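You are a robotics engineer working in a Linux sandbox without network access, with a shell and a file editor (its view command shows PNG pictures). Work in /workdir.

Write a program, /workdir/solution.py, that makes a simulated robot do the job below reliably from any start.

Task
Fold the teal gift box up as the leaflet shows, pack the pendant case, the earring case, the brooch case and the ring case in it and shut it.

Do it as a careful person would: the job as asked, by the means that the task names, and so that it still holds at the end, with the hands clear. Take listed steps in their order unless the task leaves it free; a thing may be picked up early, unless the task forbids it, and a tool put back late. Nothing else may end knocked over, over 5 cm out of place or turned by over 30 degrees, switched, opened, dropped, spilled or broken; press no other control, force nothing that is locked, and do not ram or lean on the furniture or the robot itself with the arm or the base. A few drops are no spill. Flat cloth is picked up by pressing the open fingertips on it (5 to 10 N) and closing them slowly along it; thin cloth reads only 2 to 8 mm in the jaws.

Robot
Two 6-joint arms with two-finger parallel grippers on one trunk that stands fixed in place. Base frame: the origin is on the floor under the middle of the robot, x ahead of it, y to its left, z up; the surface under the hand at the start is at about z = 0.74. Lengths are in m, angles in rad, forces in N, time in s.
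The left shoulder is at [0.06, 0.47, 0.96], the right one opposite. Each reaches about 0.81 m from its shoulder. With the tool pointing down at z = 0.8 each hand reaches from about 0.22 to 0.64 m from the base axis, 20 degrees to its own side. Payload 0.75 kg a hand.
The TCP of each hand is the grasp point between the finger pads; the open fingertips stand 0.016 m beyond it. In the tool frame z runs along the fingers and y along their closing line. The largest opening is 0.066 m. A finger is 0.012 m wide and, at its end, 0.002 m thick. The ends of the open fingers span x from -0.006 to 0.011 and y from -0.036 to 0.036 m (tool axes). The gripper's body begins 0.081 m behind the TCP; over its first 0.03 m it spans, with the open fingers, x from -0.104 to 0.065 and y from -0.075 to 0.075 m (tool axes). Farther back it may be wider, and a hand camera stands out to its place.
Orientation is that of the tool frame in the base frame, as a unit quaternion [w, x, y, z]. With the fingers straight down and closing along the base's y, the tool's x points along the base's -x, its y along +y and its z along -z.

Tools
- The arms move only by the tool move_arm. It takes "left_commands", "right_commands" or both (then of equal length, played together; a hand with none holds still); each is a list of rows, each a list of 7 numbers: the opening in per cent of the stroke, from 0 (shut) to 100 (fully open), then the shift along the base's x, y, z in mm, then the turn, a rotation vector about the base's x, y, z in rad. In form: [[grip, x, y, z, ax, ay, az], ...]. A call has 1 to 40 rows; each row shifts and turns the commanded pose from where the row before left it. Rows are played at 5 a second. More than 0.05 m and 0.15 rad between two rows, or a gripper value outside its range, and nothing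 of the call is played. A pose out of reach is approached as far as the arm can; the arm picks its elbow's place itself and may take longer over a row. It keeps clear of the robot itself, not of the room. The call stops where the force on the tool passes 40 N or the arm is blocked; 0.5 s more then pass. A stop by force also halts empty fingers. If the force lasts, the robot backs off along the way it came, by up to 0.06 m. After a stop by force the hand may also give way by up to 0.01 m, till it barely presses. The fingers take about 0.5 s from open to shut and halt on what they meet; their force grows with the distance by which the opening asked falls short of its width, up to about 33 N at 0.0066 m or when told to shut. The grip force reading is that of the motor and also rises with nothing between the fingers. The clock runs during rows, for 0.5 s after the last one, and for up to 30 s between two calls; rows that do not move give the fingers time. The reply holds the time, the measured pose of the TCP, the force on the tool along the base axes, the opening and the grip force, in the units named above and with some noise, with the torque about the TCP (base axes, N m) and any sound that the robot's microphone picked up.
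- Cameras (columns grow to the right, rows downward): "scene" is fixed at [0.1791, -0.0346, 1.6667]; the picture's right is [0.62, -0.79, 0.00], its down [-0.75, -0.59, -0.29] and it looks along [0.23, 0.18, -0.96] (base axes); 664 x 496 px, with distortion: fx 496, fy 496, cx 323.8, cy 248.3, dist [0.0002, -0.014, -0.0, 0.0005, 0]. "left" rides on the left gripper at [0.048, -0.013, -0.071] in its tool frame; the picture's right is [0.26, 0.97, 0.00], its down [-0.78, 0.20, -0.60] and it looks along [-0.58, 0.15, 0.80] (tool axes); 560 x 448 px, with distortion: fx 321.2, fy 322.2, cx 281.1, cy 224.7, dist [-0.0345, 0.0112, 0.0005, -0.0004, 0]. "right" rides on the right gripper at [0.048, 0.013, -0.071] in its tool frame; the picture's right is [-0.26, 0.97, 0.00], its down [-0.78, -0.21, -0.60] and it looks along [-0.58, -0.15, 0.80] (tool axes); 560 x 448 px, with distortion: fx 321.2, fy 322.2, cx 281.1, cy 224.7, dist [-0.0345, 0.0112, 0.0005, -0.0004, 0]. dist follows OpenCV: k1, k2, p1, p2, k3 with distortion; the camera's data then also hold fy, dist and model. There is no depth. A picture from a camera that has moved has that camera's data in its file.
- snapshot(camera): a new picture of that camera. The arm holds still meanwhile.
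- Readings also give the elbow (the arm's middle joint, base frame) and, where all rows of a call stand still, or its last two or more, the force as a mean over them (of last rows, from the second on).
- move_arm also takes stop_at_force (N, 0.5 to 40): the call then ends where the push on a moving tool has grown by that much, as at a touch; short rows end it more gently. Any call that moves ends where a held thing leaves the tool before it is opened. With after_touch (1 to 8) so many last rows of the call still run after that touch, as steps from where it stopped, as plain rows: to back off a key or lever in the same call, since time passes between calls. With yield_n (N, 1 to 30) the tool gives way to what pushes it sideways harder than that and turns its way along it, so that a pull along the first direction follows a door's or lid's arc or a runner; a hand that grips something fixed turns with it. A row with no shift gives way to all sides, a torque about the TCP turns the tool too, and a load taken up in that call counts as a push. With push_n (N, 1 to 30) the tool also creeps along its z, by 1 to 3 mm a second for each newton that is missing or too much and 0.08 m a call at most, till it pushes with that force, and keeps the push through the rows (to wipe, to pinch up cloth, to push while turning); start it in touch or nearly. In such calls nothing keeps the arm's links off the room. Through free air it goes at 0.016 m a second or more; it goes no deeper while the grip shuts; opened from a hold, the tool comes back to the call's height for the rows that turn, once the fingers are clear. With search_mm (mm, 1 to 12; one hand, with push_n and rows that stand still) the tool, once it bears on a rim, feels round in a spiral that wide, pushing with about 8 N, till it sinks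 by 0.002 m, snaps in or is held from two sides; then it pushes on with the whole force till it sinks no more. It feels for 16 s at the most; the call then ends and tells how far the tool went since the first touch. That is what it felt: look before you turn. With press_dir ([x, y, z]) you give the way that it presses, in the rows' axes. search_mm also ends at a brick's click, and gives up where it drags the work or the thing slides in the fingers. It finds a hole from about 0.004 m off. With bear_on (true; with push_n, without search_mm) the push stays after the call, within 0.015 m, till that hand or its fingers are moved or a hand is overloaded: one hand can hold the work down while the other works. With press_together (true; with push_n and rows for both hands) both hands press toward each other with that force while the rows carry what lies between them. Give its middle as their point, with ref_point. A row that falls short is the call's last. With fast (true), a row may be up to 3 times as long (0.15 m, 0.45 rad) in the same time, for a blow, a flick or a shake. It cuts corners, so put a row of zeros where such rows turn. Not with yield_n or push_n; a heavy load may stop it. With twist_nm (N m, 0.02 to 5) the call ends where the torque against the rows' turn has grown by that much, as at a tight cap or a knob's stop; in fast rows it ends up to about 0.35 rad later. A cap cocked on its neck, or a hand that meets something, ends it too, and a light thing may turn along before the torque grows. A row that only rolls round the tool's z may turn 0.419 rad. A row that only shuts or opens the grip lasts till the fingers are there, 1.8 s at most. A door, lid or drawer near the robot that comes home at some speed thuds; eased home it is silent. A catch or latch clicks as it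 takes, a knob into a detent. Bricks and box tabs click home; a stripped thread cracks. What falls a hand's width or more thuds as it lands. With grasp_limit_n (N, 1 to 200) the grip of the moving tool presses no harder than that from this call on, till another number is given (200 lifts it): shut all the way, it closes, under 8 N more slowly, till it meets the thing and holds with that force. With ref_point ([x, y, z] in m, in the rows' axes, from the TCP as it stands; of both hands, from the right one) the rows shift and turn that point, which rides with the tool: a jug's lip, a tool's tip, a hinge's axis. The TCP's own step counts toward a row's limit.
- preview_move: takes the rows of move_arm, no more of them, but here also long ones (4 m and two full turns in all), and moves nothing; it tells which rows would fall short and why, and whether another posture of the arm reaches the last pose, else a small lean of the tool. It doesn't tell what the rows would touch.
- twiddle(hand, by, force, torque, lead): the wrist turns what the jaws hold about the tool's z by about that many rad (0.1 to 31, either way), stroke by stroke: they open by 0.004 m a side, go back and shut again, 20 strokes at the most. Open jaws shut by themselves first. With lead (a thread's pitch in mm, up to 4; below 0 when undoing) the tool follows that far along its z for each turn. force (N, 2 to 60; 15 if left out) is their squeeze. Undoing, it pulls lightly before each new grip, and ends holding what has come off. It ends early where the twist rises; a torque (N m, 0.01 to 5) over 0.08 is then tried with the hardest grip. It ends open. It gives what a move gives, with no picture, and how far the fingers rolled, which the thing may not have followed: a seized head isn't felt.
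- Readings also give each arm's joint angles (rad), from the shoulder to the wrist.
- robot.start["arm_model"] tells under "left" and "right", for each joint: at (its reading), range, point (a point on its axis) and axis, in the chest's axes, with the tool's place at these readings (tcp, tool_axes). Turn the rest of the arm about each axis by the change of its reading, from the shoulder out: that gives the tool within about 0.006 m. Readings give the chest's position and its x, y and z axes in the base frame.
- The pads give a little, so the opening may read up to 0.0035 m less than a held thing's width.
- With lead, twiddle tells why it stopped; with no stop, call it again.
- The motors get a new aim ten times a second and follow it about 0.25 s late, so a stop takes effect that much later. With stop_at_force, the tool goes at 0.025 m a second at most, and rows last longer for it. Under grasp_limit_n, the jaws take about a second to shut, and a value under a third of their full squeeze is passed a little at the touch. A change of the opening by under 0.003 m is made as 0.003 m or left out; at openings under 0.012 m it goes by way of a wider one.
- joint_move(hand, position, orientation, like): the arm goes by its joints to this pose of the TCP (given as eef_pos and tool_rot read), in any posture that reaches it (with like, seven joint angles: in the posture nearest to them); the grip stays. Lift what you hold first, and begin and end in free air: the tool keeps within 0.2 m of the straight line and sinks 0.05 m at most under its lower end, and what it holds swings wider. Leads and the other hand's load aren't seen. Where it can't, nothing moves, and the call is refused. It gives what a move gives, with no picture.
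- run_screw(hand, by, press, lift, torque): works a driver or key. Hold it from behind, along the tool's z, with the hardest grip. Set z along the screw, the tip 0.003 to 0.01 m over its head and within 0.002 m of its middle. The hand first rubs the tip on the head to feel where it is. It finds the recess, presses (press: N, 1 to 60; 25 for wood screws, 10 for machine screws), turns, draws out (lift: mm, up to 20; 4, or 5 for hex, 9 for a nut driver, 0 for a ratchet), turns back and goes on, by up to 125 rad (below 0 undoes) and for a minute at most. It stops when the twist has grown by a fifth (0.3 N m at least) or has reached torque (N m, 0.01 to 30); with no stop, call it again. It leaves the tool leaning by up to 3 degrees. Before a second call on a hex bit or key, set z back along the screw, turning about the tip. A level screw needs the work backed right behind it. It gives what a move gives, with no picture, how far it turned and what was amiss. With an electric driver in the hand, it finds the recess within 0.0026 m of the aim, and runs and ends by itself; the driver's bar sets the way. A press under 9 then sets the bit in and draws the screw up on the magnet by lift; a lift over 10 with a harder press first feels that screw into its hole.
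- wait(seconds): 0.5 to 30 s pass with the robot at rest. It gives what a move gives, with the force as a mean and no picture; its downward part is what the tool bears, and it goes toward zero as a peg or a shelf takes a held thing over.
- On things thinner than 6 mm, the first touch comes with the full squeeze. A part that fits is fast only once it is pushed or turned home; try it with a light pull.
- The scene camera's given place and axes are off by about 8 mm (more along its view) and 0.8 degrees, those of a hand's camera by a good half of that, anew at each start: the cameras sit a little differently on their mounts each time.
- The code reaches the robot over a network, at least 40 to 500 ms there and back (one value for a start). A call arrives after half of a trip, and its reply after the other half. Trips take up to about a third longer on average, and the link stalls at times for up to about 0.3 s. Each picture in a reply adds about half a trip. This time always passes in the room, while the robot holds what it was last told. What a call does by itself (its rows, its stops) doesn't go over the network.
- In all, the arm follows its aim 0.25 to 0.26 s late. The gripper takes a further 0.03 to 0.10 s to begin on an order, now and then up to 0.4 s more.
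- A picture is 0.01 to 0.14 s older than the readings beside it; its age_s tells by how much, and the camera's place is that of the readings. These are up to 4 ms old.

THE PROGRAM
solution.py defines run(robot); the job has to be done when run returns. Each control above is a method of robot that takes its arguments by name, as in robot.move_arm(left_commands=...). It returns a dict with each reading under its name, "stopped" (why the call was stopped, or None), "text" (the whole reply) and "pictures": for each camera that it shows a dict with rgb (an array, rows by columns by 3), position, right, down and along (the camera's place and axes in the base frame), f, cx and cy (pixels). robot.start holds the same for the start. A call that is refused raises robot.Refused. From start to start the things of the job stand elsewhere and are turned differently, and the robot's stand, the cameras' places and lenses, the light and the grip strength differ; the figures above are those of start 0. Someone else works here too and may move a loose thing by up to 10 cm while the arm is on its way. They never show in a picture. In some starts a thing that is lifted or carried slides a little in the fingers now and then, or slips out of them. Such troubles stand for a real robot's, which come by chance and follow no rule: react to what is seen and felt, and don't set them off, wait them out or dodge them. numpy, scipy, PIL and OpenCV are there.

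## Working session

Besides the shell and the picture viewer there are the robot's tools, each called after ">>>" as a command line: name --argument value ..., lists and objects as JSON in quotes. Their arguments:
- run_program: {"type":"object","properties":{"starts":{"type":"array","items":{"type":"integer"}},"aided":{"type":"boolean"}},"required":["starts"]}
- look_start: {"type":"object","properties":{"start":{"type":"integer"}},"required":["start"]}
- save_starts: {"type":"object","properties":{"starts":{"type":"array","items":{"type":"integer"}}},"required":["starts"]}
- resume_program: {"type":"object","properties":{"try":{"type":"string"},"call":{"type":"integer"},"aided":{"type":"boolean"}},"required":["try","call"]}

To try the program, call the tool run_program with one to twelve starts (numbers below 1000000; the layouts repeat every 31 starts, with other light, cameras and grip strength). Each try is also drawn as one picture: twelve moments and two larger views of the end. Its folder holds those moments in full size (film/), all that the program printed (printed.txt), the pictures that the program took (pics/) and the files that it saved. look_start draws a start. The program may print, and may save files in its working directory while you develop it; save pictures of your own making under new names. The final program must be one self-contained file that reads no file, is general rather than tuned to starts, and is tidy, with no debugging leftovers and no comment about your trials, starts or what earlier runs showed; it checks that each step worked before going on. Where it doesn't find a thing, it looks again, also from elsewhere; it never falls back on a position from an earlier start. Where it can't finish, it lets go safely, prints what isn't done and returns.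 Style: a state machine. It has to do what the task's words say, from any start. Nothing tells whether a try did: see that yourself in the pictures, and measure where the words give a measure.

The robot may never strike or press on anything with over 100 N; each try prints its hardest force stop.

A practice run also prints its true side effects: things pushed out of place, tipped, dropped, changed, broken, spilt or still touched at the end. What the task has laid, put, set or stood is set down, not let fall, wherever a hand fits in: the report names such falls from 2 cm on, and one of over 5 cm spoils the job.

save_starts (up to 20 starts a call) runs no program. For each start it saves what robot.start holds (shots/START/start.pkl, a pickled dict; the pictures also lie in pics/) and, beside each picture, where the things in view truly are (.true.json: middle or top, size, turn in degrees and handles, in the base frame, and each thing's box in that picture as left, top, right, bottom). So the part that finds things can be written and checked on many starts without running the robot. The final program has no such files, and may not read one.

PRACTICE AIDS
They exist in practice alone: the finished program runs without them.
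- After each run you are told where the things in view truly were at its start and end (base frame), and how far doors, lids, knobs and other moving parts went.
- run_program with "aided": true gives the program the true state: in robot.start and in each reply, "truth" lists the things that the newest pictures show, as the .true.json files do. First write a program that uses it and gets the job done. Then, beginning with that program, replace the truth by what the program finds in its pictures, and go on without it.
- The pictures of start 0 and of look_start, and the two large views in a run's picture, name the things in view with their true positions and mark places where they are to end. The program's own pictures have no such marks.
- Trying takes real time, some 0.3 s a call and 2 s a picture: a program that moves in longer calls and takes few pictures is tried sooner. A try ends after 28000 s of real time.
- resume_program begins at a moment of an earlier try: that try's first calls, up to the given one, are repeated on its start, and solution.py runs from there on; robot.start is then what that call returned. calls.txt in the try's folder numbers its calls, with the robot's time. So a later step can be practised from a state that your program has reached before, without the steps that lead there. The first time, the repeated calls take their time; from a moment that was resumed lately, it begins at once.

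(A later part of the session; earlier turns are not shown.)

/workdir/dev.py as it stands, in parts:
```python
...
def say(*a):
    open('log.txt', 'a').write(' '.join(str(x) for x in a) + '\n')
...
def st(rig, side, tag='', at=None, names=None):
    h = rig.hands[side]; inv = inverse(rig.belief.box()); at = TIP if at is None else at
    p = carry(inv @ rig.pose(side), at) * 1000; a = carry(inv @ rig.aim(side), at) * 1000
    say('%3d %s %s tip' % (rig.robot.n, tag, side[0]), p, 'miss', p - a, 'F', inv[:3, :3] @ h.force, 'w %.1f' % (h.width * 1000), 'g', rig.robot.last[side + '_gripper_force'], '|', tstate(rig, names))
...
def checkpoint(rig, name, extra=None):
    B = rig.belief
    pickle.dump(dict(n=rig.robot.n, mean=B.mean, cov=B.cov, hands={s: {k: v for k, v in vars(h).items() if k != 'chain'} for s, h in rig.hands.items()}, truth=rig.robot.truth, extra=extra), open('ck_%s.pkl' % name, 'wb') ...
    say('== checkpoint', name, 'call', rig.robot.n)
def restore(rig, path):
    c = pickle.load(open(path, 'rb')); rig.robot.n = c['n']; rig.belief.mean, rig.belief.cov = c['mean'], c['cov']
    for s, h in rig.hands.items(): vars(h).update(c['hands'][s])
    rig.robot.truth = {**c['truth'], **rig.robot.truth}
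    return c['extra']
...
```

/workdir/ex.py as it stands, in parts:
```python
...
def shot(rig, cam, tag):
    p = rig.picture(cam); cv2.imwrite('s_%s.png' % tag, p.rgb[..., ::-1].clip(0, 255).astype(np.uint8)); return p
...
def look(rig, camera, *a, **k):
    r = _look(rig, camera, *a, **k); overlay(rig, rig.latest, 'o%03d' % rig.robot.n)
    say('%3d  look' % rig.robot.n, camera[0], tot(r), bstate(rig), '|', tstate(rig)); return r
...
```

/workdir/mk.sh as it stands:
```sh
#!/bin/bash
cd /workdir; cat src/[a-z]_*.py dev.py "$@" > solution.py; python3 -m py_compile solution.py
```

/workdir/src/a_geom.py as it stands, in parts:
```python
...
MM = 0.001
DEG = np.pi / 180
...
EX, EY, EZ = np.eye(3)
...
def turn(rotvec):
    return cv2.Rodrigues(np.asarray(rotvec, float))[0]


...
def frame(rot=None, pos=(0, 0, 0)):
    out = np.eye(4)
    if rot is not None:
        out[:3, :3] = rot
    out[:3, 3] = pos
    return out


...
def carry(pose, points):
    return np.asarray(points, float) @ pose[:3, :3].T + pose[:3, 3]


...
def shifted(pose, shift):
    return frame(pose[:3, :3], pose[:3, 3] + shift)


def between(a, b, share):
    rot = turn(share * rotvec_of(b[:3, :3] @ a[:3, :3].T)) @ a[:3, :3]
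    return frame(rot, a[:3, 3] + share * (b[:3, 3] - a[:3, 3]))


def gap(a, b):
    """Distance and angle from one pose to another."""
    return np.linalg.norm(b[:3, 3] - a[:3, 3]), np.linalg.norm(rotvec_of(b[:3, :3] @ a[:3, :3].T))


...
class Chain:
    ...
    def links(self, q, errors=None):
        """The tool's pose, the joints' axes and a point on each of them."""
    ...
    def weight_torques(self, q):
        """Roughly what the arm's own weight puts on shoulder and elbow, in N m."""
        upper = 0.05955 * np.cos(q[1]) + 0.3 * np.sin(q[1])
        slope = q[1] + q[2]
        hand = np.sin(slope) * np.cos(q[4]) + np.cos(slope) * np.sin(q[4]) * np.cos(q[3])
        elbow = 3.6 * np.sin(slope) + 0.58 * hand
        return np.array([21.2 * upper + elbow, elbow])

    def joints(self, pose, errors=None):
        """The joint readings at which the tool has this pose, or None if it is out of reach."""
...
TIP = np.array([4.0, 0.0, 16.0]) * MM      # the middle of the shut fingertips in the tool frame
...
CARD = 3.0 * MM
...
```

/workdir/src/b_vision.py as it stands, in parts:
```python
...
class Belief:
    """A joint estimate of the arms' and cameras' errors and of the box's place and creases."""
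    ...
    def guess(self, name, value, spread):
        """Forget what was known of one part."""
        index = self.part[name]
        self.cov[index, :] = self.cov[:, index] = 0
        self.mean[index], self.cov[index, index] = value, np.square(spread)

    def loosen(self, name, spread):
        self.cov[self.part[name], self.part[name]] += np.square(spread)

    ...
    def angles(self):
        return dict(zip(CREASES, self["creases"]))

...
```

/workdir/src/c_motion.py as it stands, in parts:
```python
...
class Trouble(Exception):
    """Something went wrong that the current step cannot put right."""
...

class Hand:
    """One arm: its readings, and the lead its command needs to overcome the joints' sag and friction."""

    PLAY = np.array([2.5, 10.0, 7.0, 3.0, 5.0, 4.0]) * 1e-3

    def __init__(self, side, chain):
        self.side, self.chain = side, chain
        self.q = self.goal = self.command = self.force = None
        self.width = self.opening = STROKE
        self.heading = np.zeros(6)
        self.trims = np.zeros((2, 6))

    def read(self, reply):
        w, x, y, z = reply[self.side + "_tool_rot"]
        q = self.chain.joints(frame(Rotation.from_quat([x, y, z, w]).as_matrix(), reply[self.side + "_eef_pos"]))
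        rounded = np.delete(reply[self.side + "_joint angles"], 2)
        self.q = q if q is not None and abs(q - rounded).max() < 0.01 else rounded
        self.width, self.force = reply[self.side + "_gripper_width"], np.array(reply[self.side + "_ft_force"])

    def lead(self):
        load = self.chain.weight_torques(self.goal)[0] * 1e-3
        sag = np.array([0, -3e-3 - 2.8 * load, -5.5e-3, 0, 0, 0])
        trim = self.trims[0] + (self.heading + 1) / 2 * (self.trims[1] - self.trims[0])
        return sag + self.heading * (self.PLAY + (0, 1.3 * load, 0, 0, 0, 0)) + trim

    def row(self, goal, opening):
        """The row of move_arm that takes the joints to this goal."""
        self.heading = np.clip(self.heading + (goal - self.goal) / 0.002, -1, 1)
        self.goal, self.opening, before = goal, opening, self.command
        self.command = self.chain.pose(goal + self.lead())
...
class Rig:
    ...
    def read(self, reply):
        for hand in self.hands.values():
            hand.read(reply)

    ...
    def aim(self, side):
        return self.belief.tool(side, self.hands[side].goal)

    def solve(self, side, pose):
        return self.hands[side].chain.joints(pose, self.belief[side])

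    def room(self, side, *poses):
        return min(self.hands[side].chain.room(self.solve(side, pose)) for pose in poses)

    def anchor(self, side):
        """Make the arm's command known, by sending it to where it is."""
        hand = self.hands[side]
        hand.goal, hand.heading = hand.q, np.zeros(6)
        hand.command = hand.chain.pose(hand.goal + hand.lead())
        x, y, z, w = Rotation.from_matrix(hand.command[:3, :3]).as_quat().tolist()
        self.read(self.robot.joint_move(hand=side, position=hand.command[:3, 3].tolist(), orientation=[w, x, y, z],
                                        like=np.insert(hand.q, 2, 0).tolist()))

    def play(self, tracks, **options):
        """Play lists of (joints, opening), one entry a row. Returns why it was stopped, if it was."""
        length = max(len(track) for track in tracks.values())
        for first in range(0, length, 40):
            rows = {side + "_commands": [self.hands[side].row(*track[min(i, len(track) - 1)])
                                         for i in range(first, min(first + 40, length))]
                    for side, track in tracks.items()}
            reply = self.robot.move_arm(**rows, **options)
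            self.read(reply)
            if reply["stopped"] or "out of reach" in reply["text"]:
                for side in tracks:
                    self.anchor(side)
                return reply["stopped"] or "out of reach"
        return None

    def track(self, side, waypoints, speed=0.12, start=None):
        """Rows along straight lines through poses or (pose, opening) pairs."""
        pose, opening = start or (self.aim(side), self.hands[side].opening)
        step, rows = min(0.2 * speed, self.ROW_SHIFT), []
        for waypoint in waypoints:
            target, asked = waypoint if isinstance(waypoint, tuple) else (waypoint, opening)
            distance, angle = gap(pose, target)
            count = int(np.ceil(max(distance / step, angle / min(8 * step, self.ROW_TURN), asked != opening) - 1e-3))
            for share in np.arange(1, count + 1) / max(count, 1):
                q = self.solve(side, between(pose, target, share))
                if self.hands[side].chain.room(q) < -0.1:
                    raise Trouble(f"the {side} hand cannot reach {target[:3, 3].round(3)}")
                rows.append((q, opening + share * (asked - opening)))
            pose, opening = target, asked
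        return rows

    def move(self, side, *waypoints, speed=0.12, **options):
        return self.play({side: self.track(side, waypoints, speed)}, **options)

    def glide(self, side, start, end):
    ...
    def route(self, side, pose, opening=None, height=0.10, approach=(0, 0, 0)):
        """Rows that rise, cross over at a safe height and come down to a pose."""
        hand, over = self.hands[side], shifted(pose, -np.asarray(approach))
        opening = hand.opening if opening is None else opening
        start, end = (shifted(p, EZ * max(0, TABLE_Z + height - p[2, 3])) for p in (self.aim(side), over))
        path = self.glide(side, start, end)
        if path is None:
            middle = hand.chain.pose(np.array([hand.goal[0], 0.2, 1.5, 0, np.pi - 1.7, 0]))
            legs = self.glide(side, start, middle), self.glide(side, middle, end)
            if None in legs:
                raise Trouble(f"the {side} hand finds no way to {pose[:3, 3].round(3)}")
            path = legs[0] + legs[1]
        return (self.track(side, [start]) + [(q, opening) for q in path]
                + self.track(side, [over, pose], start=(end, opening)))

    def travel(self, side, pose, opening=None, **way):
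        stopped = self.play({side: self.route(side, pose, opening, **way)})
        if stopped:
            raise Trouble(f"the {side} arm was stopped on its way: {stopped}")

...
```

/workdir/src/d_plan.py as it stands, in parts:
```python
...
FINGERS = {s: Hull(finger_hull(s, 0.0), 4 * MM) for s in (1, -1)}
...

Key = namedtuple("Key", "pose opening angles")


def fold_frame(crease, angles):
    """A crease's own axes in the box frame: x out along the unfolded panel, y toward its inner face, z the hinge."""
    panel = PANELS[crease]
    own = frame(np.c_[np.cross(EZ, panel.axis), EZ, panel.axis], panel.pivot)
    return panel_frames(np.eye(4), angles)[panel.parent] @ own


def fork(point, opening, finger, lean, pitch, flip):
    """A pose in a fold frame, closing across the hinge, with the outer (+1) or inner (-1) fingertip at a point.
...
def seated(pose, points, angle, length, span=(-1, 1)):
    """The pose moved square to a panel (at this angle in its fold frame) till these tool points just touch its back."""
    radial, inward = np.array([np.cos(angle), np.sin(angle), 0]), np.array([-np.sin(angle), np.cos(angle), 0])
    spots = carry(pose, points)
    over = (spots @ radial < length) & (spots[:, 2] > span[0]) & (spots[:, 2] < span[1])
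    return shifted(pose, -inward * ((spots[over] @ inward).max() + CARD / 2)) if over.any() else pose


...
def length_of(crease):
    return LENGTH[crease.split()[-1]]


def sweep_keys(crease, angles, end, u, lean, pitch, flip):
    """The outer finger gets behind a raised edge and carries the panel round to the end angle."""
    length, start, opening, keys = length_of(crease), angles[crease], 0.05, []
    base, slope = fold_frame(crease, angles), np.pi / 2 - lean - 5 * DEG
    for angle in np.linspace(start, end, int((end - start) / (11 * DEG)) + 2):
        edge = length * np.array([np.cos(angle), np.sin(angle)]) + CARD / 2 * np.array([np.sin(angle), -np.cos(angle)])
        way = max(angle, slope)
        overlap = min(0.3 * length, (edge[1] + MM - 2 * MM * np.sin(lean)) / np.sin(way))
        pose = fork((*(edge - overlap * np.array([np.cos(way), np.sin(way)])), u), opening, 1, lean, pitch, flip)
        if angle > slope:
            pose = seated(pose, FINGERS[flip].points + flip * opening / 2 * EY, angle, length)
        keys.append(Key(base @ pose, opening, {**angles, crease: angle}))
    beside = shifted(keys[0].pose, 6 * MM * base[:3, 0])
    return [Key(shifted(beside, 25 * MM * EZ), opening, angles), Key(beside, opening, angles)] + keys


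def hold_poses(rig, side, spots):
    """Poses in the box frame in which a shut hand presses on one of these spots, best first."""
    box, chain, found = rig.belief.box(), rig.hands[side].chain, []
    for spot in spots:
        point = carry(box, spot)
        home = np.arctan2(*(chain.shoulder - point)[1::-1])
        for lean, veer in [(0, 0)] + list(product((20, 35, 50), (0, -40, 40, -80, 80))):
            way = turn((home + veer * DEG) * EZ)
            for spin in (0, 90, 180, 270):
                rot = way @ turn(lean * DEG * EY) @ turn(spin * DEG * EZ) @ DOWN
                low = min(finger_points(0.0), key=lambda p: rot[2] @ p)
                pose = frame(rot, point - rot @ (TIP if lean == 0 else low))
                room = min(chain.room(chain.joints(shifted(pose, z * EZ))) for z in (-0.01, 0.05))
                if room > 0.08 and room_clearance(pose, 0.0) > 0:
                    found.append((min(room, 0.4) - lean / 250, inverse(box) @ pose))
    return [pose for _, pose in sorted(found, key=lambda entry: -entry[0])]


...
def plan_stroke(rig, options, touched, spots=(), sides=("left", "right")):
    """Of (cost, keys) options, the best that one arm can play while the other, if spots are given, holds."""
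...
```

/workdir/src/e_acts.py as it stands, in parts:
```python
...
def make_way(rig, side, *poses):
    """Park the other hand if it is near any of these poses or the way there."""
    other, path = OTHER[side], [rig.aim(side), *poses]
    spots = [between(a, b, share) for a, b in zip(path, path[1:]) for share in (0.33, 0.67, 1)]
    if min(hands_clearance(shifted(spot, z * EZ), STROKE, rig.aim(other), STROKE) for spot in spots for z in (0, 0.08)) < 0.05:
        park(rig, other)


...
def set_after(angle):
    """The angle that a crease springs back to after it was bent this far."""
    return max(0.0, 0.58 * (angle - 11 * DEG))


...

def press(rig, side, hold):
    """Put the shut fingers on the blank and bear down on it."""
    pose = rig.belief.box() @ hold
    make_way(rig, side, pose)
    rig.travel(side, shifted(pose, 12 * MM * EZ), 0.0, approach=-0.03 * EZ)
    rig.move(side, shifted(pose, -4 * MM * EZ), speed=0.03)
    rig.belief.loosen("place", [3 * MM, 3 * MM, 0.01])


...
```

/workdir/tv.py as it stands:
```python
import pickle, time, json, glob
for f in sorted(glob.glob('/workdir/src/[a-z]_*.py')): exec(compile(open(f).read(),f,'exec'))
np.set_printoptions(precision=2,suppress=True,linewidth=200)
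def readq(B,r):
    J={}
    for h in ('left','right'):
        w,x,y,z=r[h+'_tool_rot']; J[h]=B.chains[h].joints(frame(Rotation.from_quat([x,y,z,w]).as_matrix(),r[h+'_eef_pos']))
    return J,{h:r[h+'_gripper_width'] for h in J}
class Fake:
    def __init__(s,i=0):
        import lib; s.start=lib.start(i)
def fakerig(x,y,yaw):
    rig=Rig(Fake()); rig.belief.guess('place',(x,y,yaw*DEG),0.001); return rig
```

```bash
cd /workdir && cat > t6.py <<'EOF'
exec(open('tv.py').read())
B=Belief()
data=[]
for run,ck in (('017_start14','016_start14'),('016_start14',None)):
    calls=pickle.load(open(f'runs/{run}/calls.pkl','rb'))
    cmd={}
    if ck:
        c=pickle.load(open(f'runs/{ck}/ck_cal.pkl','rb')); cmd={s:c['hands'][s]['command'] for s in ('left','right')}
    for n,name,kw,r in calls:
        if name=='joint_move':
            w,x,y,z=kw['orientation']; cmd[kw['hand']]=frame(Rotation.from_quat([x,y,z,w]).as_matrix(),kw['position'])
        if name!='move_arm': continue
        J,_=readq(B,r)
        for s in ('left','right'):
            if s+'_commands' not in kw: continue
            for row in kw[s+'_commands']:
                cmd[s]=frame(turn(row[4:])@cmd[s][:3,:3],cmd[s][:3,3]+np.array(row[1:4])*MM)
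            ch=B.chains[s]; qc=ch.joints(cmd[s]); q=J[s]
            T,ax,pt=ch.links(q); Jv=np.cross(ax,T[:3,3]-pt)
            tau=Jv@np.array(r[s+'_ft_force'])+ax@np.array(r[s+'_ft_torque'])
            data.append((s=='left',*(q-qc),*tau,*ch.weight_torques(q),n))
D=np.array(data,float); np.set_printoptions(precision=3)
for s in (1,0):
  d=D[D[:,0]==s]
  for j in range(6):
    A=np.c_[d[:,1+j],np.ones(len(d))]
    if j in(1,2): A=np.c_[A,d[:,12+j]]
    c,*_=np.linalg.lstsq(A,d[:,7+j],rcond=None); print(s,j,c,'rms',np.std(A@c-d[:,7+j]).round(3),'range',d[:,7+j].min().round(2),d[:,7+j].max().round(2))
EOF
python3 t6.py
```

```text
1 0 [8.066 0.042] rms 0.274 range -0.67 0.78
1 1 [66.091  0.5   -0.315] rms 1.555 range -7.96 1.54
1 2 [86.288  0.9   -0.379] rms 1.058 range -4.11 2.41
1 3 [ 0.224 -0.06 ] rms 0.158 range -0.5 0.29
1 4 [44.64   0.241] rms 0.951 range -1.19 3.11
1 5 [ 0.082 -0.002] rms 0.039 range -0.06 0.2
0 0 [135.599  -0.031] rms 0.634 range -4.36 0.88
0 1 [46.287 -3.072  0.264] rms 1.2 range -3.9 4.1
0 2 [79.176 -1.779  0.541] rms 0.965 range -2.02 4.14
0 3 [13.996 -0.073] rms 0.246 range -1.02 0.29
0 4 [-23.68    0.592] rms 0.929 range -1.31 2.31
0 5 [0.431 0.004] rms 0.028 range -0.05 0.07
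```

```bash
cd /workdir && cat >> t6.py <<'EOF'
np.set_printoptions(precision=2)
for r in D[:48]:
    if int(r[-1]) in (30,31,34,35,36,37,51,52,55,56,57,58,59,62,63): print(int(r[-1]),'L' if r[0] else 'R',r[1:7]*1000,r[7:13])
EOF
python3 t6.py | tail -16
```

```text
0 5 [0.431 0.004] rms 0.028 range -0.05 0.07
30 R [-3.03 -0.64 25.56 -5.85  1.75  4.9 ] [ 0.5   0.13  1.88 -0.25  1.34 -0.04]
31 R [-2.32 -9.83 19.19 -1.19  3.29  7.24] [ 0.2  -2.46  0.65 -0.05  1.3  -0.05]
34 L [  2.71   1.41  -6.64 -12.98   6.4   11.88] [ 0.22 -0.81 -0.55  0.14  0.12 -0.02]
35 L [ -0.42  -9.41   5.23 -11.63  12.95  15.52] [ 0.22 -3.32  1.67 -0.22  2.15  0.07]
36 L [-4.46 -8.82  7.64 -9.9  17.27 14.08] [-0.67 -4.75  2.41 -0.48  2.99  0.2 ]
37 L [-3.23 34.65  4.39 -3.82  1.54  5.34] [-0.03  0.9  -0.12  0.   -0.24  0.01]
51 L [ 2.52 -1.9   5.17 -5.1  -1.65  8.88] [-0.12 -0.71 -0.42  0.01  0.08 -0.04]
52 L [  0.99 -14.85   7.44  -3.96  20.48   5.96] [ 0.35 -4.75  1.41  0.04  2.64 -0.01]
55 R [ 1.88  0.67 -2.17 -9.91  8.1   4.85] [-0.09 -0.86 -0.8  -0.01 -0.23  0.01]
56 R [ 0.97 -0.99  2.42 -3.45 15.6   0.62] [ 0.26 -3.65 -0.35 -0.03  0.84  0.02]
57 R [-19.83   3.71   4.43  -9.63  13.29  -2.95] [-3.88 -3.9   0.23 -0.82  1.28 -0.04]
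58 R [-20.32  58.17   4.89 -14.19   5.26   0.  ] [-3.65  2.47  0.95 -0.78 -0.06 -0.04]
59 R [-0.45 50.66 15.04 -0.89 -1.07  2.49] [ 0.05  2.12  1.38  0.02  0.3  -0.01]
62 R [ -3.81   8.59   6.07 -11.27   9.48   9.58] [-0.95 -0.02  1.66 -0.27  0.94  0.01]
63 R [-2.1   9.99  6.59 -2.69 -0.88  7.54] [-0.05  0.65  2.16 -0.12  1.18  0.04]
```

```bash
cd /workdir && python3 - <<'EOF'
import re
p='src/c_motion.py'; s=open(p).read()
s=s.replace('''class Hand:
    """One arm: its readings, and the lead its command needs to overcome the joints' sag and friction."""

    PLAY = np.array([2.5, 10.0, 7.0, 3.0, 5.0, 4.0]) * 1e-3
''','''NO_PUSH = np.zeros(3)
Key = namedtuple("Key", "pose opening push angles", defaults=(NO_PUSH, None))


class Hand:
    """One arm: its readings, and the lead its command needs to overcome the joints' sag and friction."""

    PLAY = np.array([2.5, 10.0, 7.0, 3.0, 5.0, 4.0]) * 1e-3
    STIFFNESS = np.array([200.0, 260.0, 190.0, 100.0, 130.0, 50.0])
''')
s=s.replace('''        self.heading = np.zeros(6)
        self.trims''','''        self.heading, self.push = np.zeros(6), NO_PUSH
        self.trims''')
s=s.replace('''        return sag + self.heading * (self.PLAY + (0, 1.3 * load, 0, 0, 0, 0)) + trim

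    def row(self, goal, opening):
        """The row of move_arm that takes the joints to this goal."""
        self.heading = np.clip(self.heading + (goal - self.goal) / 0.002, -1, 1)
        self.goal, self.opening, before = goal, opening, self.command''','''        tool, axes, points = self.chain.links(self.goal)
        bent = np.cross(axes, carry(tool, TIP) - points) @ self.push / self.STIFFNESS
        return sag + self.heading * (self.PLAY + (0, 1.3 * load, 0, 0, 0, 0)) + trim + bent

    def row(self, goal, opening, push=NO_PUSH):
        """The row of move_arm that takes the joints to this goal, the fingertips pushing with this force."""
        self.heading = np.clip(self.heading + (goal - self.goal) / 0.002, -1, 1)
        self.goal, self.opening, self.push, before = goal, opening, push, self.command''')
s=s.replace('''        hand.goal, hand.heading = hand.q, np.zeros(6)''','''        hand.goal, hand.heading, hand.push = hand.q, np.zeros(6), NO_PUSH''')
a=s.index('    def track('); b=s.index('    def move(')
s=s[:a]+'''    def track(self, side, waypoints, speed=0.12, start=None):
        """Rows along straight lines through poses or keys."""
        hand, step, rows = self.hands[side], min(0.2 * speed, self.ROW_SHIFT), []
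        last = start or Key(self.aim(side), hand.opening, hand.push)
        for waypoint in waypoints:
            key = waypoint if isinstance(waypoint, Key) else Key(waypoint, last.opening)
            distance, angle = gap(last.pose, key.pose)
            count = int(np.ceil(max(distance / step, angle / min(8 * step, self.ROW_TURN), key.opening != last.opening,
                                    np.linalg.norm(key.push - last.push) / 5) - 1e-3))
            for share in np.arange(1, count + 1) / max(count, 1):
                q = self.solve(side, between(last.pose, key.pose, share))
                if hand.chain.room(q) < -0.1:
                    raise Trouble(f"the {side} hand cannot reach {key.pose[:3, 3].round(3)}")
                rows.append((q, last.opening + share * (key.opening - last.opening),
                             last.push + share * (key.push - last.push)))
            last = key
        return rows

'''+s[b:]
s=s.replace("start=(end, opening))","start=Key(end, opening))").replace('Play lists of (joints, opening), one','Play lists of (joints, opening, push), one')
open(p,'w').write(s)
p='src/d_plan.py'; s=open(p).read()
s=s.replace('''Key = namedtuple("Key", "pose opening angles")


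''','')
a=s.index('def sweep_keys'); b=s.index('def hold_poses')
s=s[:a]+'''def radial(angle):
    return np.array([np.cos(angle), np.sin(angle), 0.0])


def edge_at(length, angle, u):
    """Where the back of a panel ends, in its fold frame."""
    return length * radial(angle) + CARD / 2 * radial(angle - np.pi / 2) + u * EZ


FORK = 0.03                                # the opening at which one finger works alone


def lift_keys(crease, angles, end, u, lean, pitch, flip, length=None):
    """The outer finger pushes against the edge of a flat panel and takes it up by friction."""
    length, base = length or length_of(crease), fold_frame(crease, angles)

    def key(point, push=NO_PUSH, angle=0.0):
        pose = fork(point, FORK, 1, lean, pitch, flip)
        return Key(base @ pose, FORK, base[:3, :3] @ push, {**angles, crease: angle})

    beside = edge_at(length, 0, u) + (6 * MM, 2 * MM * np.sin(lean), 0)
    keys = [key(beside + 0.03 * EY), key(beside + 6 * MM * EY), key(beside, -3.5 * EY),
            key(beside - 6 * MM * EX, -8 * EX - 3 * EY)]
    for angle in np.linspace(0, end, 6)[1:]:
        keys.append(key(edge_at(length, angle, u) + CARD / 2 * radial(angle + np.pi / 2), -6.5 * radial(angle), angle))
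    return keys + [key(edge_at(length, end, u) + (length * (1 - np.cos(end)) + 6 * MM) * EX, angle=set_after(end))]


def sweep_keys(crease, angles, end, u, lean, pitch, flip):
    """The outer finger gets behind a raised edge and carries the panel round to the end angle."""
    length, start, keys = length_of(crease), angles[crease], []
    base, slope = fold_frame(crease, angles), np.pi / 2 - lean - 5 * DEG
    for angle in np.linspace(start, end, int((end - start) / (11 * DEG)) + 2):
        edge, way = edge_at(length, angle, u), max(angle, slope)
        overlap = min(0.3 * length, (edge[1] - MM - 2 * MM * np.sin(lean)) / np.sin(way)) if angle < slope else 0.3 * length
        pose = fork(edge - overlap * radial(way), FORK, 1, lean, pitch, flip)
        if angle > slope:
            pose = seated(pose, FINGERS[flip].points + flip * FORK / 2 * EY, angle, length)
        push = 2.5 * (angle - start) / (end - start) * radial(angle + np.pi / 2)
        keys.append(Key(base @ pose, FORK, base[:3, :3] @ push, {**angles, crease: angle}))
    beside = shifted(keys[0].pose, 8 * MM * base[:3, 0])
    return [Key(shifted(beside, 25 * MM * EZ), FORK, angles=angles), Key(beside, FORK, angles=angles)] + keys


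'''+s[b:]
open(p,'w').write(s)
p='src/e_acts.py'; s=open(p).read()
a=s.index('def press(')
s=s[:a]+'''def press(rig, side, hold, force=12.0):
    """Put the shut fingers on the blank and bear down on it."""
    pose = rig.belief.box() @ hold
    make_way(rig, side, pose)
    rig.travel(side, shifted(pose, 10 * MM * EZ), 0.0, approach=-0.03 * EZ)
    rig.move(side, pose, Key(pose, 0.0, -force * EZ), speed=0.03)
    rig.belief.loosen("place", [3 * MM, 3 * MM, 0.01])


def follow(rig, side, keys, speed=0.05, **options):
    box = rig.belief.box()
    return rig.move(side, *[Key(box @ key.pose, key.opening, box[:3, :3] @ key.push) for key in keys], speed=speed,
                    **options)
'''
open(p,'w').write(s)
s=open('dev.py').read()
s=s.replace("for s, h in rig.hands.items(): vars(h).update(c['hands'][s])","for s, h in rig.hands.items(): vars(h).update(c['hands'][s])")
open('dev.py','w').write(s)
s=open('ex.py').read(); s=s[:s.index('SPOTS =')]; open('ex.py','w').write(s)
EOF
cat > e5.py <<'EOF'
def lift_sweep(rig, c, spots, end=172 * DEG, us=(0, -30, 30)):
    B = rig.belief; A = B.angles(); mid = 55 * DEG
    opts = []
    for u, l, p, f in product(us, (20, 35), (-30, -15, 0, 15, 30), (1, -1)):
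        a = (u * MM, l * DEG, p * DEG, f)
        opts.append((abs(p) / 200 + abs(u - us[0]) / 500, lift_keys(c, A, mid, *a) + sweep_keys(c, {**A, c: set_after(mid)}, end, *a)[1:]))
    P = plan_stroke(rig, opts, [c], spots); K = P.keys; s = P.side
    say('plan', c, s, K[3].pose[:3, 2], K[3].pose[:3, 3] * 1000, P.hold[:3, 3] * 1000, P.hold[:3, 2])
    press(rig, P.holder, P.hold); st(rig, P.holder, 'hold')
    rig.travel(s, B.box() @ K[0].pose, K[0].opening); look(rig, s)
    n = len(K)
    for part in (K[1:3], K[3:4], K[4:5], K[5:7], K[7:9], K[9:11], K[11:14], K[14:n - 6], K[n - 6:n - 3], K[n - 3:]):
        follow(rig, s, part, 0.035); st(rig, s, 'to %.0f' % (part[-1].angles[c] / DEG))
    shot(rig, 'scene', c[0] + 'over')
    back = [k._replace(push=NO_PUSH) for k in K[:11:-1] if k.angles[c] > set_after(end) - 20 * DEG]
    follow(rig, s, back, 0.08); st(rig, s, 'back')
    rig.move(s, shifted(rig.aim(s), 0.05 * EZ)); B.guess(c, set_after(end), 8 * DEG); B.loosen('place', [2 * MM, 2 * MM, 0.01]); look(rig, s, [c])
    rig.move(P.holder, rig.aim(P.holder), shifted(rig.aim(P.holder), 0.06 * EZ)); B.loosen('place', [2 * MM, 2 * MM, 0.01])
def test(rig):
    restore(rig, '/workdir/runs/016_start14/ck_cal.pkl')
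    for c, s in (('left side', 1), ('right side', -1)):
        lift_sweep(rig, c, [np.array([s * x, y, 3]) * MM for x in (55, 30, 10) for y in (0, -40, 40)])
        checkpoint(rig, c[0])
EOF
./mk.sh ex.py e5.py
```

```text
(no output)
```

>>> resume_program --try "016_start14" --call 27 --aided true

```text
start 14: the program ran to its end; ended at 167 s after 41 calls; force stops 0; side effects: none; picture: runs/018_start14/film.png
truly, at the start (base frame, m): teal gift box middle [0.374, 0.113, 0.741], turned -55.0 degrees; pendant case middle [0.412, -0.235, 0.752], turned 6.0 degrees; teal gift box inside top [0.376, 0.114, 0.743], turned -55.0 degrees; earring case middle [0.494, -0.232, 0.752], turned -4.0 degrees; brooch case middle [0.409, -0.155, 0.752], turned -1.0 degrees; ring case middle [0.491, -0.152, 0.752], turned 10.0 degrees; order tray middle [0.451, -0.193, 0.744], turned 2.0 degrees; polishing cloth middle [0.458, -0.447, 0.756], its own corners [[0.374, -0.413, 0.741], [0.354, -0.495, 0.742], [0.524, -0.445, 0.741], [0.495, -0.322, 0.741]], 32% lying open; teal gift box front wall middle [0.303, 0.063, 0.741], turned to -0.0 degrees (shut 90.0, open 0.0); teal gift box wall top middle [0.284, 0.05, 0.741], turned to -0.0 degrees (shut 90.0, open 0.0); teal gift box inner wall middle [0.265, 0.037, 0.741], turned to 0.0 degrees (shut 90.0, open 0.0); teal gift box left front ear middle [0.241, 0.15, 0.741], turned to -0.0 degrees (shut 90.0, open 0.0); teal gift box left side middle [0.313, 0.2, 0.741], turned to 0.0 degrees (shut 90.0, open 0.0); teal gift box right front ear middle [0.363, -0.025, 0.741], turned to -0.0 degrees (shut 90.0, open 0.0); teal gift box right side middle [0.435, 0.026, 0.741], turned to 0.0 degrees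 (shut 90.0, open 0.0); teal gift box back wall middle [0.445, 0.163, 0.741], turned to -0.0 degrees (shut 90.0, open 0.0)
truly, at the end (base frame, m): teal gift box middle [0.375, 0.114, 0.741], turned -56.0 degrees; pendant case middle [0.412, -0.235, 0.752], turned 6.0 degrees; teal gift box inside top [0.376, 0.115, 0.743], turned -56.0 degrees; earring case middle [0.494, -0.232, 0.752], turned -4.0 degrees; brooch case middle [0.409, -0.155, 0.752], turned -1.0 degrees; ring case middle [0.491, -0.152, 0.752], turned 10.0 degrees; teal gift box left back ear middle [0.387, 0.25, 0.742], turned to 0.2 degrees (shut 90.0, open 0.0); teal gift box back wall middle [0.447, 0.162, 0.742], turned to 0.1 degrees (shut 90.0, open 0.0); teal gift box left side middle [0.315, 0.203, 0.742], turned to 0.2 degrees (shut 90.0, open 0.0); teal gift box right side middle [0.434, 0.025, 0.742], turned to 0.8 degrees (shut 90.0, open 0.0); teal gift box right front ear middle [0.361, -0.023, 0.742], turned to 0.1 degrees (shut 90.0, open 0.0); teal gift box front wall middle [0.303, 0.066, 0.742], turned to 0.0 degrees (shut 90.0, open 0.0); teal gift box left lid wing middle [0.463, 0.289, 0.742], turned to -0.0 degrees (shut 90.0, open 0.0); teal gift box right back ear middle [0.506, 0.074, 0.742], turned to 0.1 degrees (shut 90.0, open 0.0); teal gift box lid middle [0.515, 0.208, 0.742], turned to -0.1 degrees (shut 90.0, open 0.0); teal gift box wall top middle [0.283, 0.053, 0.742], turned to -0.0 degrees (shut 90.0, open 0.0)
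truly, parts that move: teal gift box front wall turns from 90 (shut) to 0 (open) degrees: -0 at the start, -0 to 0.1 on the way, 0 at the end; teal gift box wall top turns from 90 (shut) to 0 (open) degrees: -0 at the start, -0 to -0 on the way, -0 at the end; teal gift box inner wall turns from 90 (shut) to 0 (open) degrees: 0 at the start, 0 to 0 on the way, -0 at the end; teal gift box left front ear turns from 90 (shut) to 0 (open) degrees: -0 at the start, -0 to 0.2 on the way, 0.1 at the end; teal gift box left side turns from 90 (shut) to 0 (open) degrees: 0 at the start, 0 to 4.9 on the way, 0.2 at the end; teal gift box right front ear turns from 90 (shut) to 0 (open) degrees: -0 at the start, -0 to 0.1 on the way, 0.1 at the end; teal gift box right side turns from 90 (shut) to 0 (open) degrees: 0 at the start, 0 to 5 on the way, 0.8 at the end; teal gift box back wall turns from 90 (shut) to 0 (open) degrees: -0 at the start, -0 to 0.2 on the way, 0.1 at the end
```

```bash
cd /workdir && ./L
```

```text
/workdir/runs/018_start14/
plan left side left [ 0.3 -0.5 -0.8] [-116.5   11.5   19.3] [ 59.1 -42.   18.4] [-0.3  0.2 -0.9]
 31 hold r tip [ 51.4 -40.    5.1] miss [ 0.6 -2.1  0.4] F [ 1.4 -0.4 20.1] w 0.0 g 23.8 | box 375 114 741 y-55 t0
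 33  look l 89/89 box 377 114 y-55.1  | box 375 114 741 y-55 t0
 34 to 0 l tip [-117.8    1.2    9.7] miss [0.6 1.2 1.6] F [-6.4 -1.5 12.2] w 30.5 g 1.4 | box 375 114 741 y-55 t0
 35 to 0 l tip [-111.6    2.4   10. ] miss [0.8 2.4 1.8] F [-19.1  -0.9  12.3] w 31.6 g 5.8 | box 375 114 741 y-55 t0
 36 to 11 l tip [-110.4    3.6   13.4] miss [ 1.3  3.6 -3.2] F [-8.1  3.3 -4.5] w 31.6 g 4.9 | box 376 114 741 y-55 t0 Ls 5
 37 to 33 l tip [-101.1    3.2   32. ] miss [4.8 3.2 1.2] F [-1.2 -0.5 -3.3] w 30.0 g 0.0 | box 376 114 741 y-56 t0
 38 to 55 l tip [-94.4   2.   40.2] miss [ 0.9  2.  -1.6] F [-0.7  0.1 -3.4] w 30.0 g 0.2 | box 376 114 741 y-56 t0
 39 to 26 l tip [-111.5    1.4   13.8] miss [ 0.6  1.4 -0.2] F [-2.9 -1.6  4.1] w 30.0 g 0.1 | box 376 114 741 y-56 t0
 40 to 46 l tip [-95.8   2.5  27.2] miss [0.1 2.5 1.1] F [-1.1  0.3 -3.3] w 30.0 g 0.0 | box 376 114 741 y-56 t0
 41 to 109 l tip [-64.5   1.5  37.2] miss [0.8 1.5 0.9] F [-4.1 -2.2  1.8] w 30.0 g 0.1 | box 376 114 741 y-56 t0
 42 to 141 l tip [-51.8   0.3  28.6] miss [0.1 0.3 0.2] F [-4.2 -1.   2.1] w 30.0 g 0.1 | box 376 114 741 y-56 t0
 43 to 172 l tip [-45.2   1.9  13.1] miss [-0.4  1.9 -1.8] F [-4.8 -1.5  2.5] w 30.0 g 0.0 | box 376 114 741 y-56 t0
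 45 back l tip [-79.    2.5  36.6] miss [1.5 2.5 0.7] F [ 5.4  2.2 -3.7] w 30.0 g 0.1 | box 376 114 741 y-56 t0
 47  look l 70/97 box 377 114 y-56.0 Ls 82~1 | box 376 114 741 y-56 t0
== checkpoint l call 48
plan right side right [-0.6  0.3 -0.8] [123.7 -30.3  24.3] [-56.   43.9  19. ] [ 0. -0. -1.]
 51 hold l tip [-55.7  40.5   3.5] miss [-0.7  0.5  0.5] F [ 2.3  1.6 20.8] w 0.0 g 26.1 | box 376 113 741 y-56 t0
 53  look r 108/115 box 375 111 y-56.1 Ls 82~1 | box 376 113 741 y-56 t0
 54 to 0 r tip [119.1 -30.4  10.6] miss [-1.1 -0.4 -0.2] F [ 3.4 -3.7  7.6] w 29.7 g 0.2 | box 376 113 741 y-56 t0
 55 to 0 r tip [113.6 -30.4  11.1] miss [-0.6 -0.4  0.3] F [ 7.6 -4.9  6.4] w 30.5 g 1.8 | box 376 114 741 y-56 t0
 56 to 11 r tip [113.1 -31.1  14.8] miss [-0.4 -1.1 -4. ] F [ 3.7  7.3 -4.9] w 30.8 g 2.5 | box 375 114 741 y-56 t0 Rs 5
 57 to 33 r tip [ 99.3 -36.   26. ] miss [-8.4 -6.  -7. ] F [-0.4  0.8 -1.8] w 30.0 g 0.1 | box 375 114 741 y-56 t0 Rs 1
 58 to 55 r tip [ 91.8 -38.2  33.3] miss [ -5.3  -8.2 -10.7] F [ 0.2 -1.2 -2.8] w 30.0 g 0.0 | box 375 114 741 y-56 t0 Rs 1
 59 to 26 r tip [111.7 -30.8  18.1] miss [ 0.5 -0.8  0.2] F [ 1.8 -7.   2. ] w 30.0 g 0.0 | box 375 114 741 y-56 t0 Rs 1
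 60 to 46 r tip [ 95.6 -29.8  27.8] miss [ 0.5  0.2 -2.2] F [ 0.6 -1.1 -2.9] w 30.0 g 0.0 | box 375 114 741 y-56 t0 Rs 1
 61 to 109 r tip [ 65.7 -31.2  38.6] miss [-1.3 -1.2  0.2] F [ 2.4 -6.5  2.4] w 30.0 g 0.0 | box 375 114 741 y-56 t0 Rs 1
 62 to 141 r tip [ 53.  -33.2  28.6] miss [-0.7 -3.2 -1.9] F [ 1.9 -6.8  2.1] w 30.0 g 0.1 | box 375 114 741 y-56 t0 Rs 1
 63 to 172 r tip [ 47.4 -33.2  14.1] miss [ 0.7 -3.2 -3.5] F [ 2.4 -6.6  3.3] w 30.0 g 0.0 | box 375 114 741 y-56 t0 Rs 1
 65 back r tip [ 81.1 -31.4  38.1] miss [-1.1 -1.4  0. ] F [-3.4  7.6 -2.7] w 30.0 g 0.1 | box 375 114 741 y-56 t0 Rs 1
 67  look r FAIL box 375 111 y-56.1 Ls 82~1 Rs 93~8 | box 375 114 741 y-56 t0 Rs 1
== checkpoint r call 68
```

```bash
cd /workdir && cat > e6.py <<'EOF'
def test(rig):
    restore(rig, '/workdir/runs/016_start14/ck_cal.pkl')
    B = rig.belief
    for c, sg, F in (('left side', 1, 13), ('right side', -1, 13)):
        spots = [np.array([sg * x, y, 3]) * MM for x in (55, 30, 10) for y in (0, -40, 40)]
        A = B.angles(); opts = []
        for u, l, p, f in product((0, -30, 30), (12, 25), (-30, -15, 0, 15, 30), (1, -1)):
            opts.append((abs(p) / 200 + abs(u) / 500 + l / 200, lift_keys(c, A, 55 * DEG, u * MM, l * DEG, p * DEG, f)))
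        P = plan_stroke(rig, opts, [c], spots); K = P.keys; s = P.side
        say('plan', c, s, K[3].pose[:3, 2], K[3].pose[:3, 3] * 1000)
        press(rig, P.holder, P.hold, 18); st(rig, P.holder, 'hold')
        rig.travel(s, B.box() @ K[0].pose, K[0].opening)
        follow(rig, s, K[1:3]); st(rig, s, 'down')
        base = fold_frame(c, A); L = length_of(c); R = base[:3, :3]
        follow(rig, s, [K[3]._replace(push=R @ (-F * EX - 3 * EY))], 0.03); st(rig, s, 'in')
        for a in (3, 6, 9, 12, 16, 20, 30, 45, 60):
            a *= DEG
            k = Key(shifted(K[3].pose, R @ (L * radial(a) - L * EX)), FORK, R @ (-F * radial(a) + 2 * radial(a + np.pi / 2)))
            follow(rig, s, [k], 0.03); st(rig, s, 'to %.0f' % (a / DEG))
        rig.move(s, shifted(rig.aim(s), B.box()[:3, :3] @ R @ (0.03, 0.02, 0))); shot(rig, s, c[0]); st(rig, s, 'off')
        rig.move(P.holder, rig.aim(P.holder), shifted(rig.aim(P.holder), 0.06 * EZ))
        checkpoint(rig, c[0])
EOF
./mk.sh ex.py e6.py
```

```text
(no output)
```

>>> resume_program --try "016_start14" --call 27 --aided true

```text
start 14: the program ran to its end; ended at 151 s after 37 calls; force stops 0; side effects: none; picture: runs/019_start14/film.png
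truly, at the start (base frame, m): teal gift box middle [0.374, 0.113, 0.741], turned -55.0 degrees; pendant case middle [0.412, -0.235, 0.752], turned 6.0 degrees; teal gift box inside top [0.376, 0.114, 0.743], turned -55.0 degrees; earring case middle [0.494, -0.232, 0.752], turned -4.0 degrees; brooch case middle [0.409, -0.155, 0.752], turned -1.0 degrees; ring case middle [0.491, -0.152, 0.752], turned 10.0 degrees; order tray middle [0.451, -0.193, 0.744], turned 2.0 degrees; polishing cloth middle [0.458, -0.447, 0.756], its own corners [[0.374, -0.413, 0.741], [0.354, -0.495, 0.742], [0.524, -0.445, 0.741], [0.495, -0.322, 0.741]], 32% lying open; teal gift box front wall middle [0.303, 0.063, 0.741], turned to -0.0 degrees (shut 90.0, open 0.0); teal gift box wall top middle [0.284, 0.05, 0.741], turned to -0.0 degrees (shut 90.0, open 0.0); teal gift box inner wall middle [0.265, 0.037, 0.741], turned to 0.0 degrees (shut 90.0, open 0.0); teal gift box left front ear middle [0.241, 0.15, 0.741], turned to -0.0 degrees (shut 90.0, open 0.0); teal gift box left side middle [0.313, 0.2, 0.741], turned to 0.0 degrees (shut 90.0, open 0.0); teal gift box right front ear middle [0.363, -0.025, 0.741], turned to -0.0 degrees (shut 90.0, open 0.0); teal gift box right side middle [0.435, 0.026, 0.741], turned to 0.0 degrees (shut 90.0, open 0.0); teal gift box back wall middle [0.445, 0.163, 0.741], turned to -0.0 degrees (shut 90.0, open 0.0)
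truly, at the end (base frame, m): teal gift box middle [0.371, 0.114, 0.741], turned -59.0 degrees; pendant case middle [0.412, -0.235, 0.752], turned 6.0 degrees; teal gift box inside top [0.372, 0.115, 0.743], turned -59.0 degrees; earring case middle [0.494, -0.232, 0.752], turned -4.0 degrees; brooch case middle [0.409, -0.155, 0.752], turned -1.0 degrees; ring case middle [0.491, -0.152, 0.752], turned 10.0 degrees; teal gift box right side middle [0.426, 0.023, 0.742], turned to 1.3 degrees (shut 90.0, open 0.0); teal gift box back wall middle [0.446, 0.159, 0.742], turned to 0.0 degrees (shut 90.0, open 0.0); teal gift box left side middle [0.317, 0.206, 0.742], turned to 0.7 degrees (shut 90.0, open 0.0); teal gift box right front ear middle [0.35, -0.022, 0.742], turned to 0.0 degrees (shut 90.0, open 0.0); teal gift box left back ear middle [0.391, 0.25, 0.742], turned to 0.2 degrees (shut 90.0, open 0.0); teal gift box right back ear middle [0.499, 0.067, 0.742], turned to 0.1 degrees (shut 90.0, open 0.0); teal gift box front wall middle [0.296, 0.07, 0.742], turned to 0.0 degrees (shut 90.0, open 0.0); teal gift box lid middle [0.516, 0.2, 0.742], turned to -0.0 degrees (shut 90.0, open 0.0); teal gift box left lid wing middle [0.468, 0.285, 0.742], turned to -0.0 degrees (shut 90.0, open 0.0); teal gift box left front ear middle [0.241, 0.161, 0.742], turned to 0.1 degrees (shut 90.0, open 0.0)
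truly, parts that move: teal gift box front wall turns from 90 (shut) to 0 (open) degrees: -0 at the start, -0 to 0.1 on the way, 0 at the end; teal gift box wall top turns from 90 (shut) to 0 (open) degrees: -0 at the start, -0 to -0 on the way, -0 at the end; teal gift box inner wall turns from 90 (shut) to 0 (open) degrees: 0 at the start, 0 to 0 on the way, -0 at the end; teal gift box left front ear turns from 90 (shut) to 0 (open) degrees: -0 at the start, -0 to 0.1 on the way, 0.1 at the end; teal gift box left side turns from 90 (shut) to 0 (open) degrees: 0 at the start, 0 to 15.7 on the way, 0.7 at the end; teal gift box right front ear turns from 90 (shut) to 0 (open) degrees: -0 at the start, -0 to -0 on the way, 0 at the end; teal gift box right side turns from 90 (shut) to 0 (open) degrees: 0 at the start, 0 to 16.4 on the way, 1.3 at the end; teal gift box back wall turns from 90 (shut) to 0 (open) degrees: -0 at the start, -0 to 0.3 on the way, 0 at the end
```

```bash
cd /workdir && ./L
```

```text
/workdir/runs/019_start14/
plan left side left [ 0.2 -0.3 -0.9] [-114.8    8.    18.9]
 31 hold r tip [ 50.5 -42.6   3.5] miss [ 0.8 -2.3 -0.2] F [-1.2  5.3 23.1] w 0.0 g 24.1 | box 375 114 741 y-55 t0
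 33 down l tip [-117.2    0.4    5.9] miss [0.7 0.4 1.1] F [-0.8  2.4  9.1] w 30.2 g 0.6 | box 375 114 741 y-55 t0
 34 in l tip [-107.8    3.     6.5] miss [4.  3.  1.7] F [-21.1   0.1   3.7] w 32.2 g 7.2 | box 376 113 741 y-55 t0
 35 to 3 l tip [-106.1    4.9    7.1] miss [5.6 4.9 0.2] F [-17.2   2.   -4.2] w 32.2 g 7.9 | box 378 112 741 y-56 t0 Ls 1
 36 to 6 l tip [-105.6    5.2    7.8] miss [ 6.   5.2 -1.2] F [-15.4   1.9  -5.5] w 32.2 g 7.1 | box 378 111 741 y-56 t0 Ls 2
 37 to 9 l tip [-105.1    5.4   10.2] miss [ 6.2  5.4 -0.9] F [-14.5   1.9  -5.4] w 32.2 g 7.5 | box 378 111 741 y-56 t0 Ls 5
 38 to 12 l tip [-104.8    5.7   11.8] miss [ 6.2  5.7 -1.4] F [-14.    2.9  -5.3] w 32.2 g 8.3 | box 378 111 741 y-56 t0 Ls 8
 39 to 16 l tip [-104.3    5.7   14.3] miss [ 6.   5.7 -1.6] F [-13.2   2.8  -5.1] w 32.2 g 7.5 | box 379 111 741 y-56 t0 Ls 11
 40 to 20 l tip [-103.4    5.9   17.2] miss [ 6.   5.9 -1.3] F [-11.9   2.5  -6.4] w 31.9 g 6.9 | box 379 111 741 y-56 t0 Ls 16
 41 to 30 l tip [-91.9   3.9  31.4] miss [14.6  3.9  6.5] F [-1.3 -0.2 -3.5] w 30.0 g 0.0 | box 379 111 741 y-56 t0
 42 to 45 l tip [-90.6   3.2  35.1] miss [9.5 3.2 1.9] F [-0.9  0.1 -4.2] w 30.0 g 0.1 | box 379 111 741 y-56 t0
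 43 to 60 l tip [-86.6   1.4  39.5] miss [ 5.2  1.4 -0.1] F [-0.3 -0.2 -3.8] w 30.0 g 0.1 | box 379 111 741 y-56 t0
 45 off l tip [-122.1    0.4   61.8] miss [-0.3  0.4  2.3] F [ 4.   0.6 -2.6] w 30.0 g 0.0 | box 379 111 741 y-56 t0
== checkpoint l call 46
plan right side right [-0.2  0.3 -0.9] [115.3 -30.3  20.9]
 49 hold l tip [-53.9  41.    3.3] miss [1.1 1.  0.3] F [ 8.8  3.4 21. ] w 0.0 g 25.3 | box 378 111 741 y-56 t0
 51 down r tip [117.2 -31.4   4.9] miss [-0.6 -1.4  0.1] F [ 1.6 -4.4  8.3] w 30.0 g 0.0 | box 378 111 741 y-56 t0
 52 in r tip [112.7 -31.7   5. ] miss [ 0.9 -1.7  0.2] F [ 12.4 -10.8   5.6] w 31.4 g 4.5 | box 378 111 741 y-56 t0
 53 to 3 r tip [111.4 -31.7   6.2] miss [-0.4 -1.7 -0.7] F [11.5 -3.6 -3.1] w 31.6 g 5.7 | box 377 112 741 y-56 t0 Rs 2
 54 to 6 r tip [111.  -31.7   6.6] miss [-0.6 -1.7 -2.4] F [11.  -1.2 -4.2] w 31.6 g 5.4 | box 377 112 741 y-56 t0 Rs 2
 55 to 9 r tip [110.8 -31.4   7.3] miss [-0.5 -1.4 -3.7] F [11.9 -4.6 -4. ] w 31.6 g 5.0 | box 377 113 741 y-57 t0 Ls 0 Rs 3
 56 to 12 r tip [110.5 -31.5   7.7] miss [-0.4 -1.5 -5.4] F [ 9.1  1.1 -4.6] w 31.6 g 5.3 | box 377 113 741 y-57 t0 Ls 0 Rs 4
 57 to 16 r tip [110.4 -31.8   8.4] miss [ 0.1 -1.8 -7.4] F [ 8.8  4.3 -4.4] w 31.6 g 5.4 | box 377 113 741 y-57 t0 Ls 0 Rs 5
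 58 to 20 r tip [108.7 -34.2   9.3] miss [-0.7 -4.2 -9.2] F [ 9.1 -2.3 -4.3] w 31.4 g 4.9 | box 375 113 741 y-57 t0 Ls 1 Rs 6
 59 to 30 r tip [107.5 -36.3  11.4] miss [  1.   -6.3 -13.5] F [ 9.7  0.2 -5.5] w 31.4 g 4.5 | box 374 114 741 y-58 t0 Ls 1 Rs 9
 60 to 45 r tip [105.1 -39.8  12.1] miss [  5.   -9.8 -21. ] F [ 8.8 -1.5 -5.7] w 31.4 g 4.3 | box 372 114 741 y-59 t0 Ls 1 Rs 11
 61 to 60 r tip [103.3 -41.   15.8] miss [ 11.5 -11.  -23.8] F [10.3 -3.4 -4.8] w 31.4 g 5.2 | box 371 114 741 y-59 t0 Ls 1 Rs 16
 63 off r tip [122.6 -30.9  59.6] miss [ 0.8 -0.9  0. ] F [-1.9  7.3 -2.9] w 30.0 g 0.0 | box 371 114 741 y-59 t0 Ls 1 Rs 1
== checkpoint r call 64
```

```bash
cd /workdir && cat > e6.py <<'EOF'
def both(rig, P, keys, speed, N=18):
    box = rig.belief.box(); R = box[:3, :3]
    t = rig.track(P.side, [Key(box @ k.pose, k.opening, R @ k.push) for k in keys], speed)
    h = rig.hands[P.holder]
    return rig.play({P.side: t, P.holder: [(h.goal, 0.0, -N * EZ - 0.6 * r[2] * (1, 1, 0)) for r in t]})
def test(rig):
    restore(rig, '/workdir/runs/016_start14/ck_cal.pkl')
    B = rig.belief
    for c, sg, F in (('left side', 1, 12), ('right side', -1, 14)):
        spots = [np.array([sg * x, y, 3]) * MM for x in (55, 30, 10) for y in (0, -40, 40)]
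        A = B.angles(); opts = []
        for u, l, p, f in product((0, -30, 30), (12, 25), (-30, -15, 0, 15, 30), (1, -1)):
            opts.append((abs(p) / 50 + abs(u) / 500 + l / 200, lift_keys(c, A, 55 * DEG, u * MM, l * DEG, p * DEG, f)))
        P = plan_stroke(rig, opts, [c], spots); K = P.keys; s = P.side
        say('plan', c, s, K[3].pose[:3, 2], K[3].pose[:3, 3] * 1000)
        press(rig, P.holder, P.hold, 18); st(rig, P.holder, 'hold')
        rig.travel(s, B.box() @ K[0].pose, K[0].opening)
        follow(rig, s, K[1:3]); st(rig, s, 'down')
        base = fold_frame(c, A); L = length_of(c); R = base[:3, :3]
        both(rig, P, [K[3]._replace(push=R @ (-F * EX - 5 * EY))], 0.03); st(rig, s, 'in')
        def key(a): a *= DEG; return Key(shifted(K[3].pose, R @ (L * radial(a) - L * EX)), FORK, R @ (-F * radial(a / 3) + 2 * EY))
        for part in ((3, 6, 9), (12, 15, 18), (21, 24, 27), (30, 33, 36, 39), (42, 45, 48, 51, 54, 57, 60)):
            both(rig, P, [key(a) for a in part], 0.01); st(rig, s, 'to %.0f' % part[-1])
        shot(rig, s, c[0] + '0')
        rig.move(s, shifted(rig.aim(s), B.box()[:3, :3] @ R @ (0.03, 0.02, 0))); shot(rig, s, c[0]); st(rig, s, 'off')
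        rig.move(P.holder, rig.aim(P.holder), shifted(rig.aim(P.holder), 0.06 * EZ))
        checkpoint(rig, c[0])
EOF
./mk.sh ex.py e6.py
```

```text
(no output)
```

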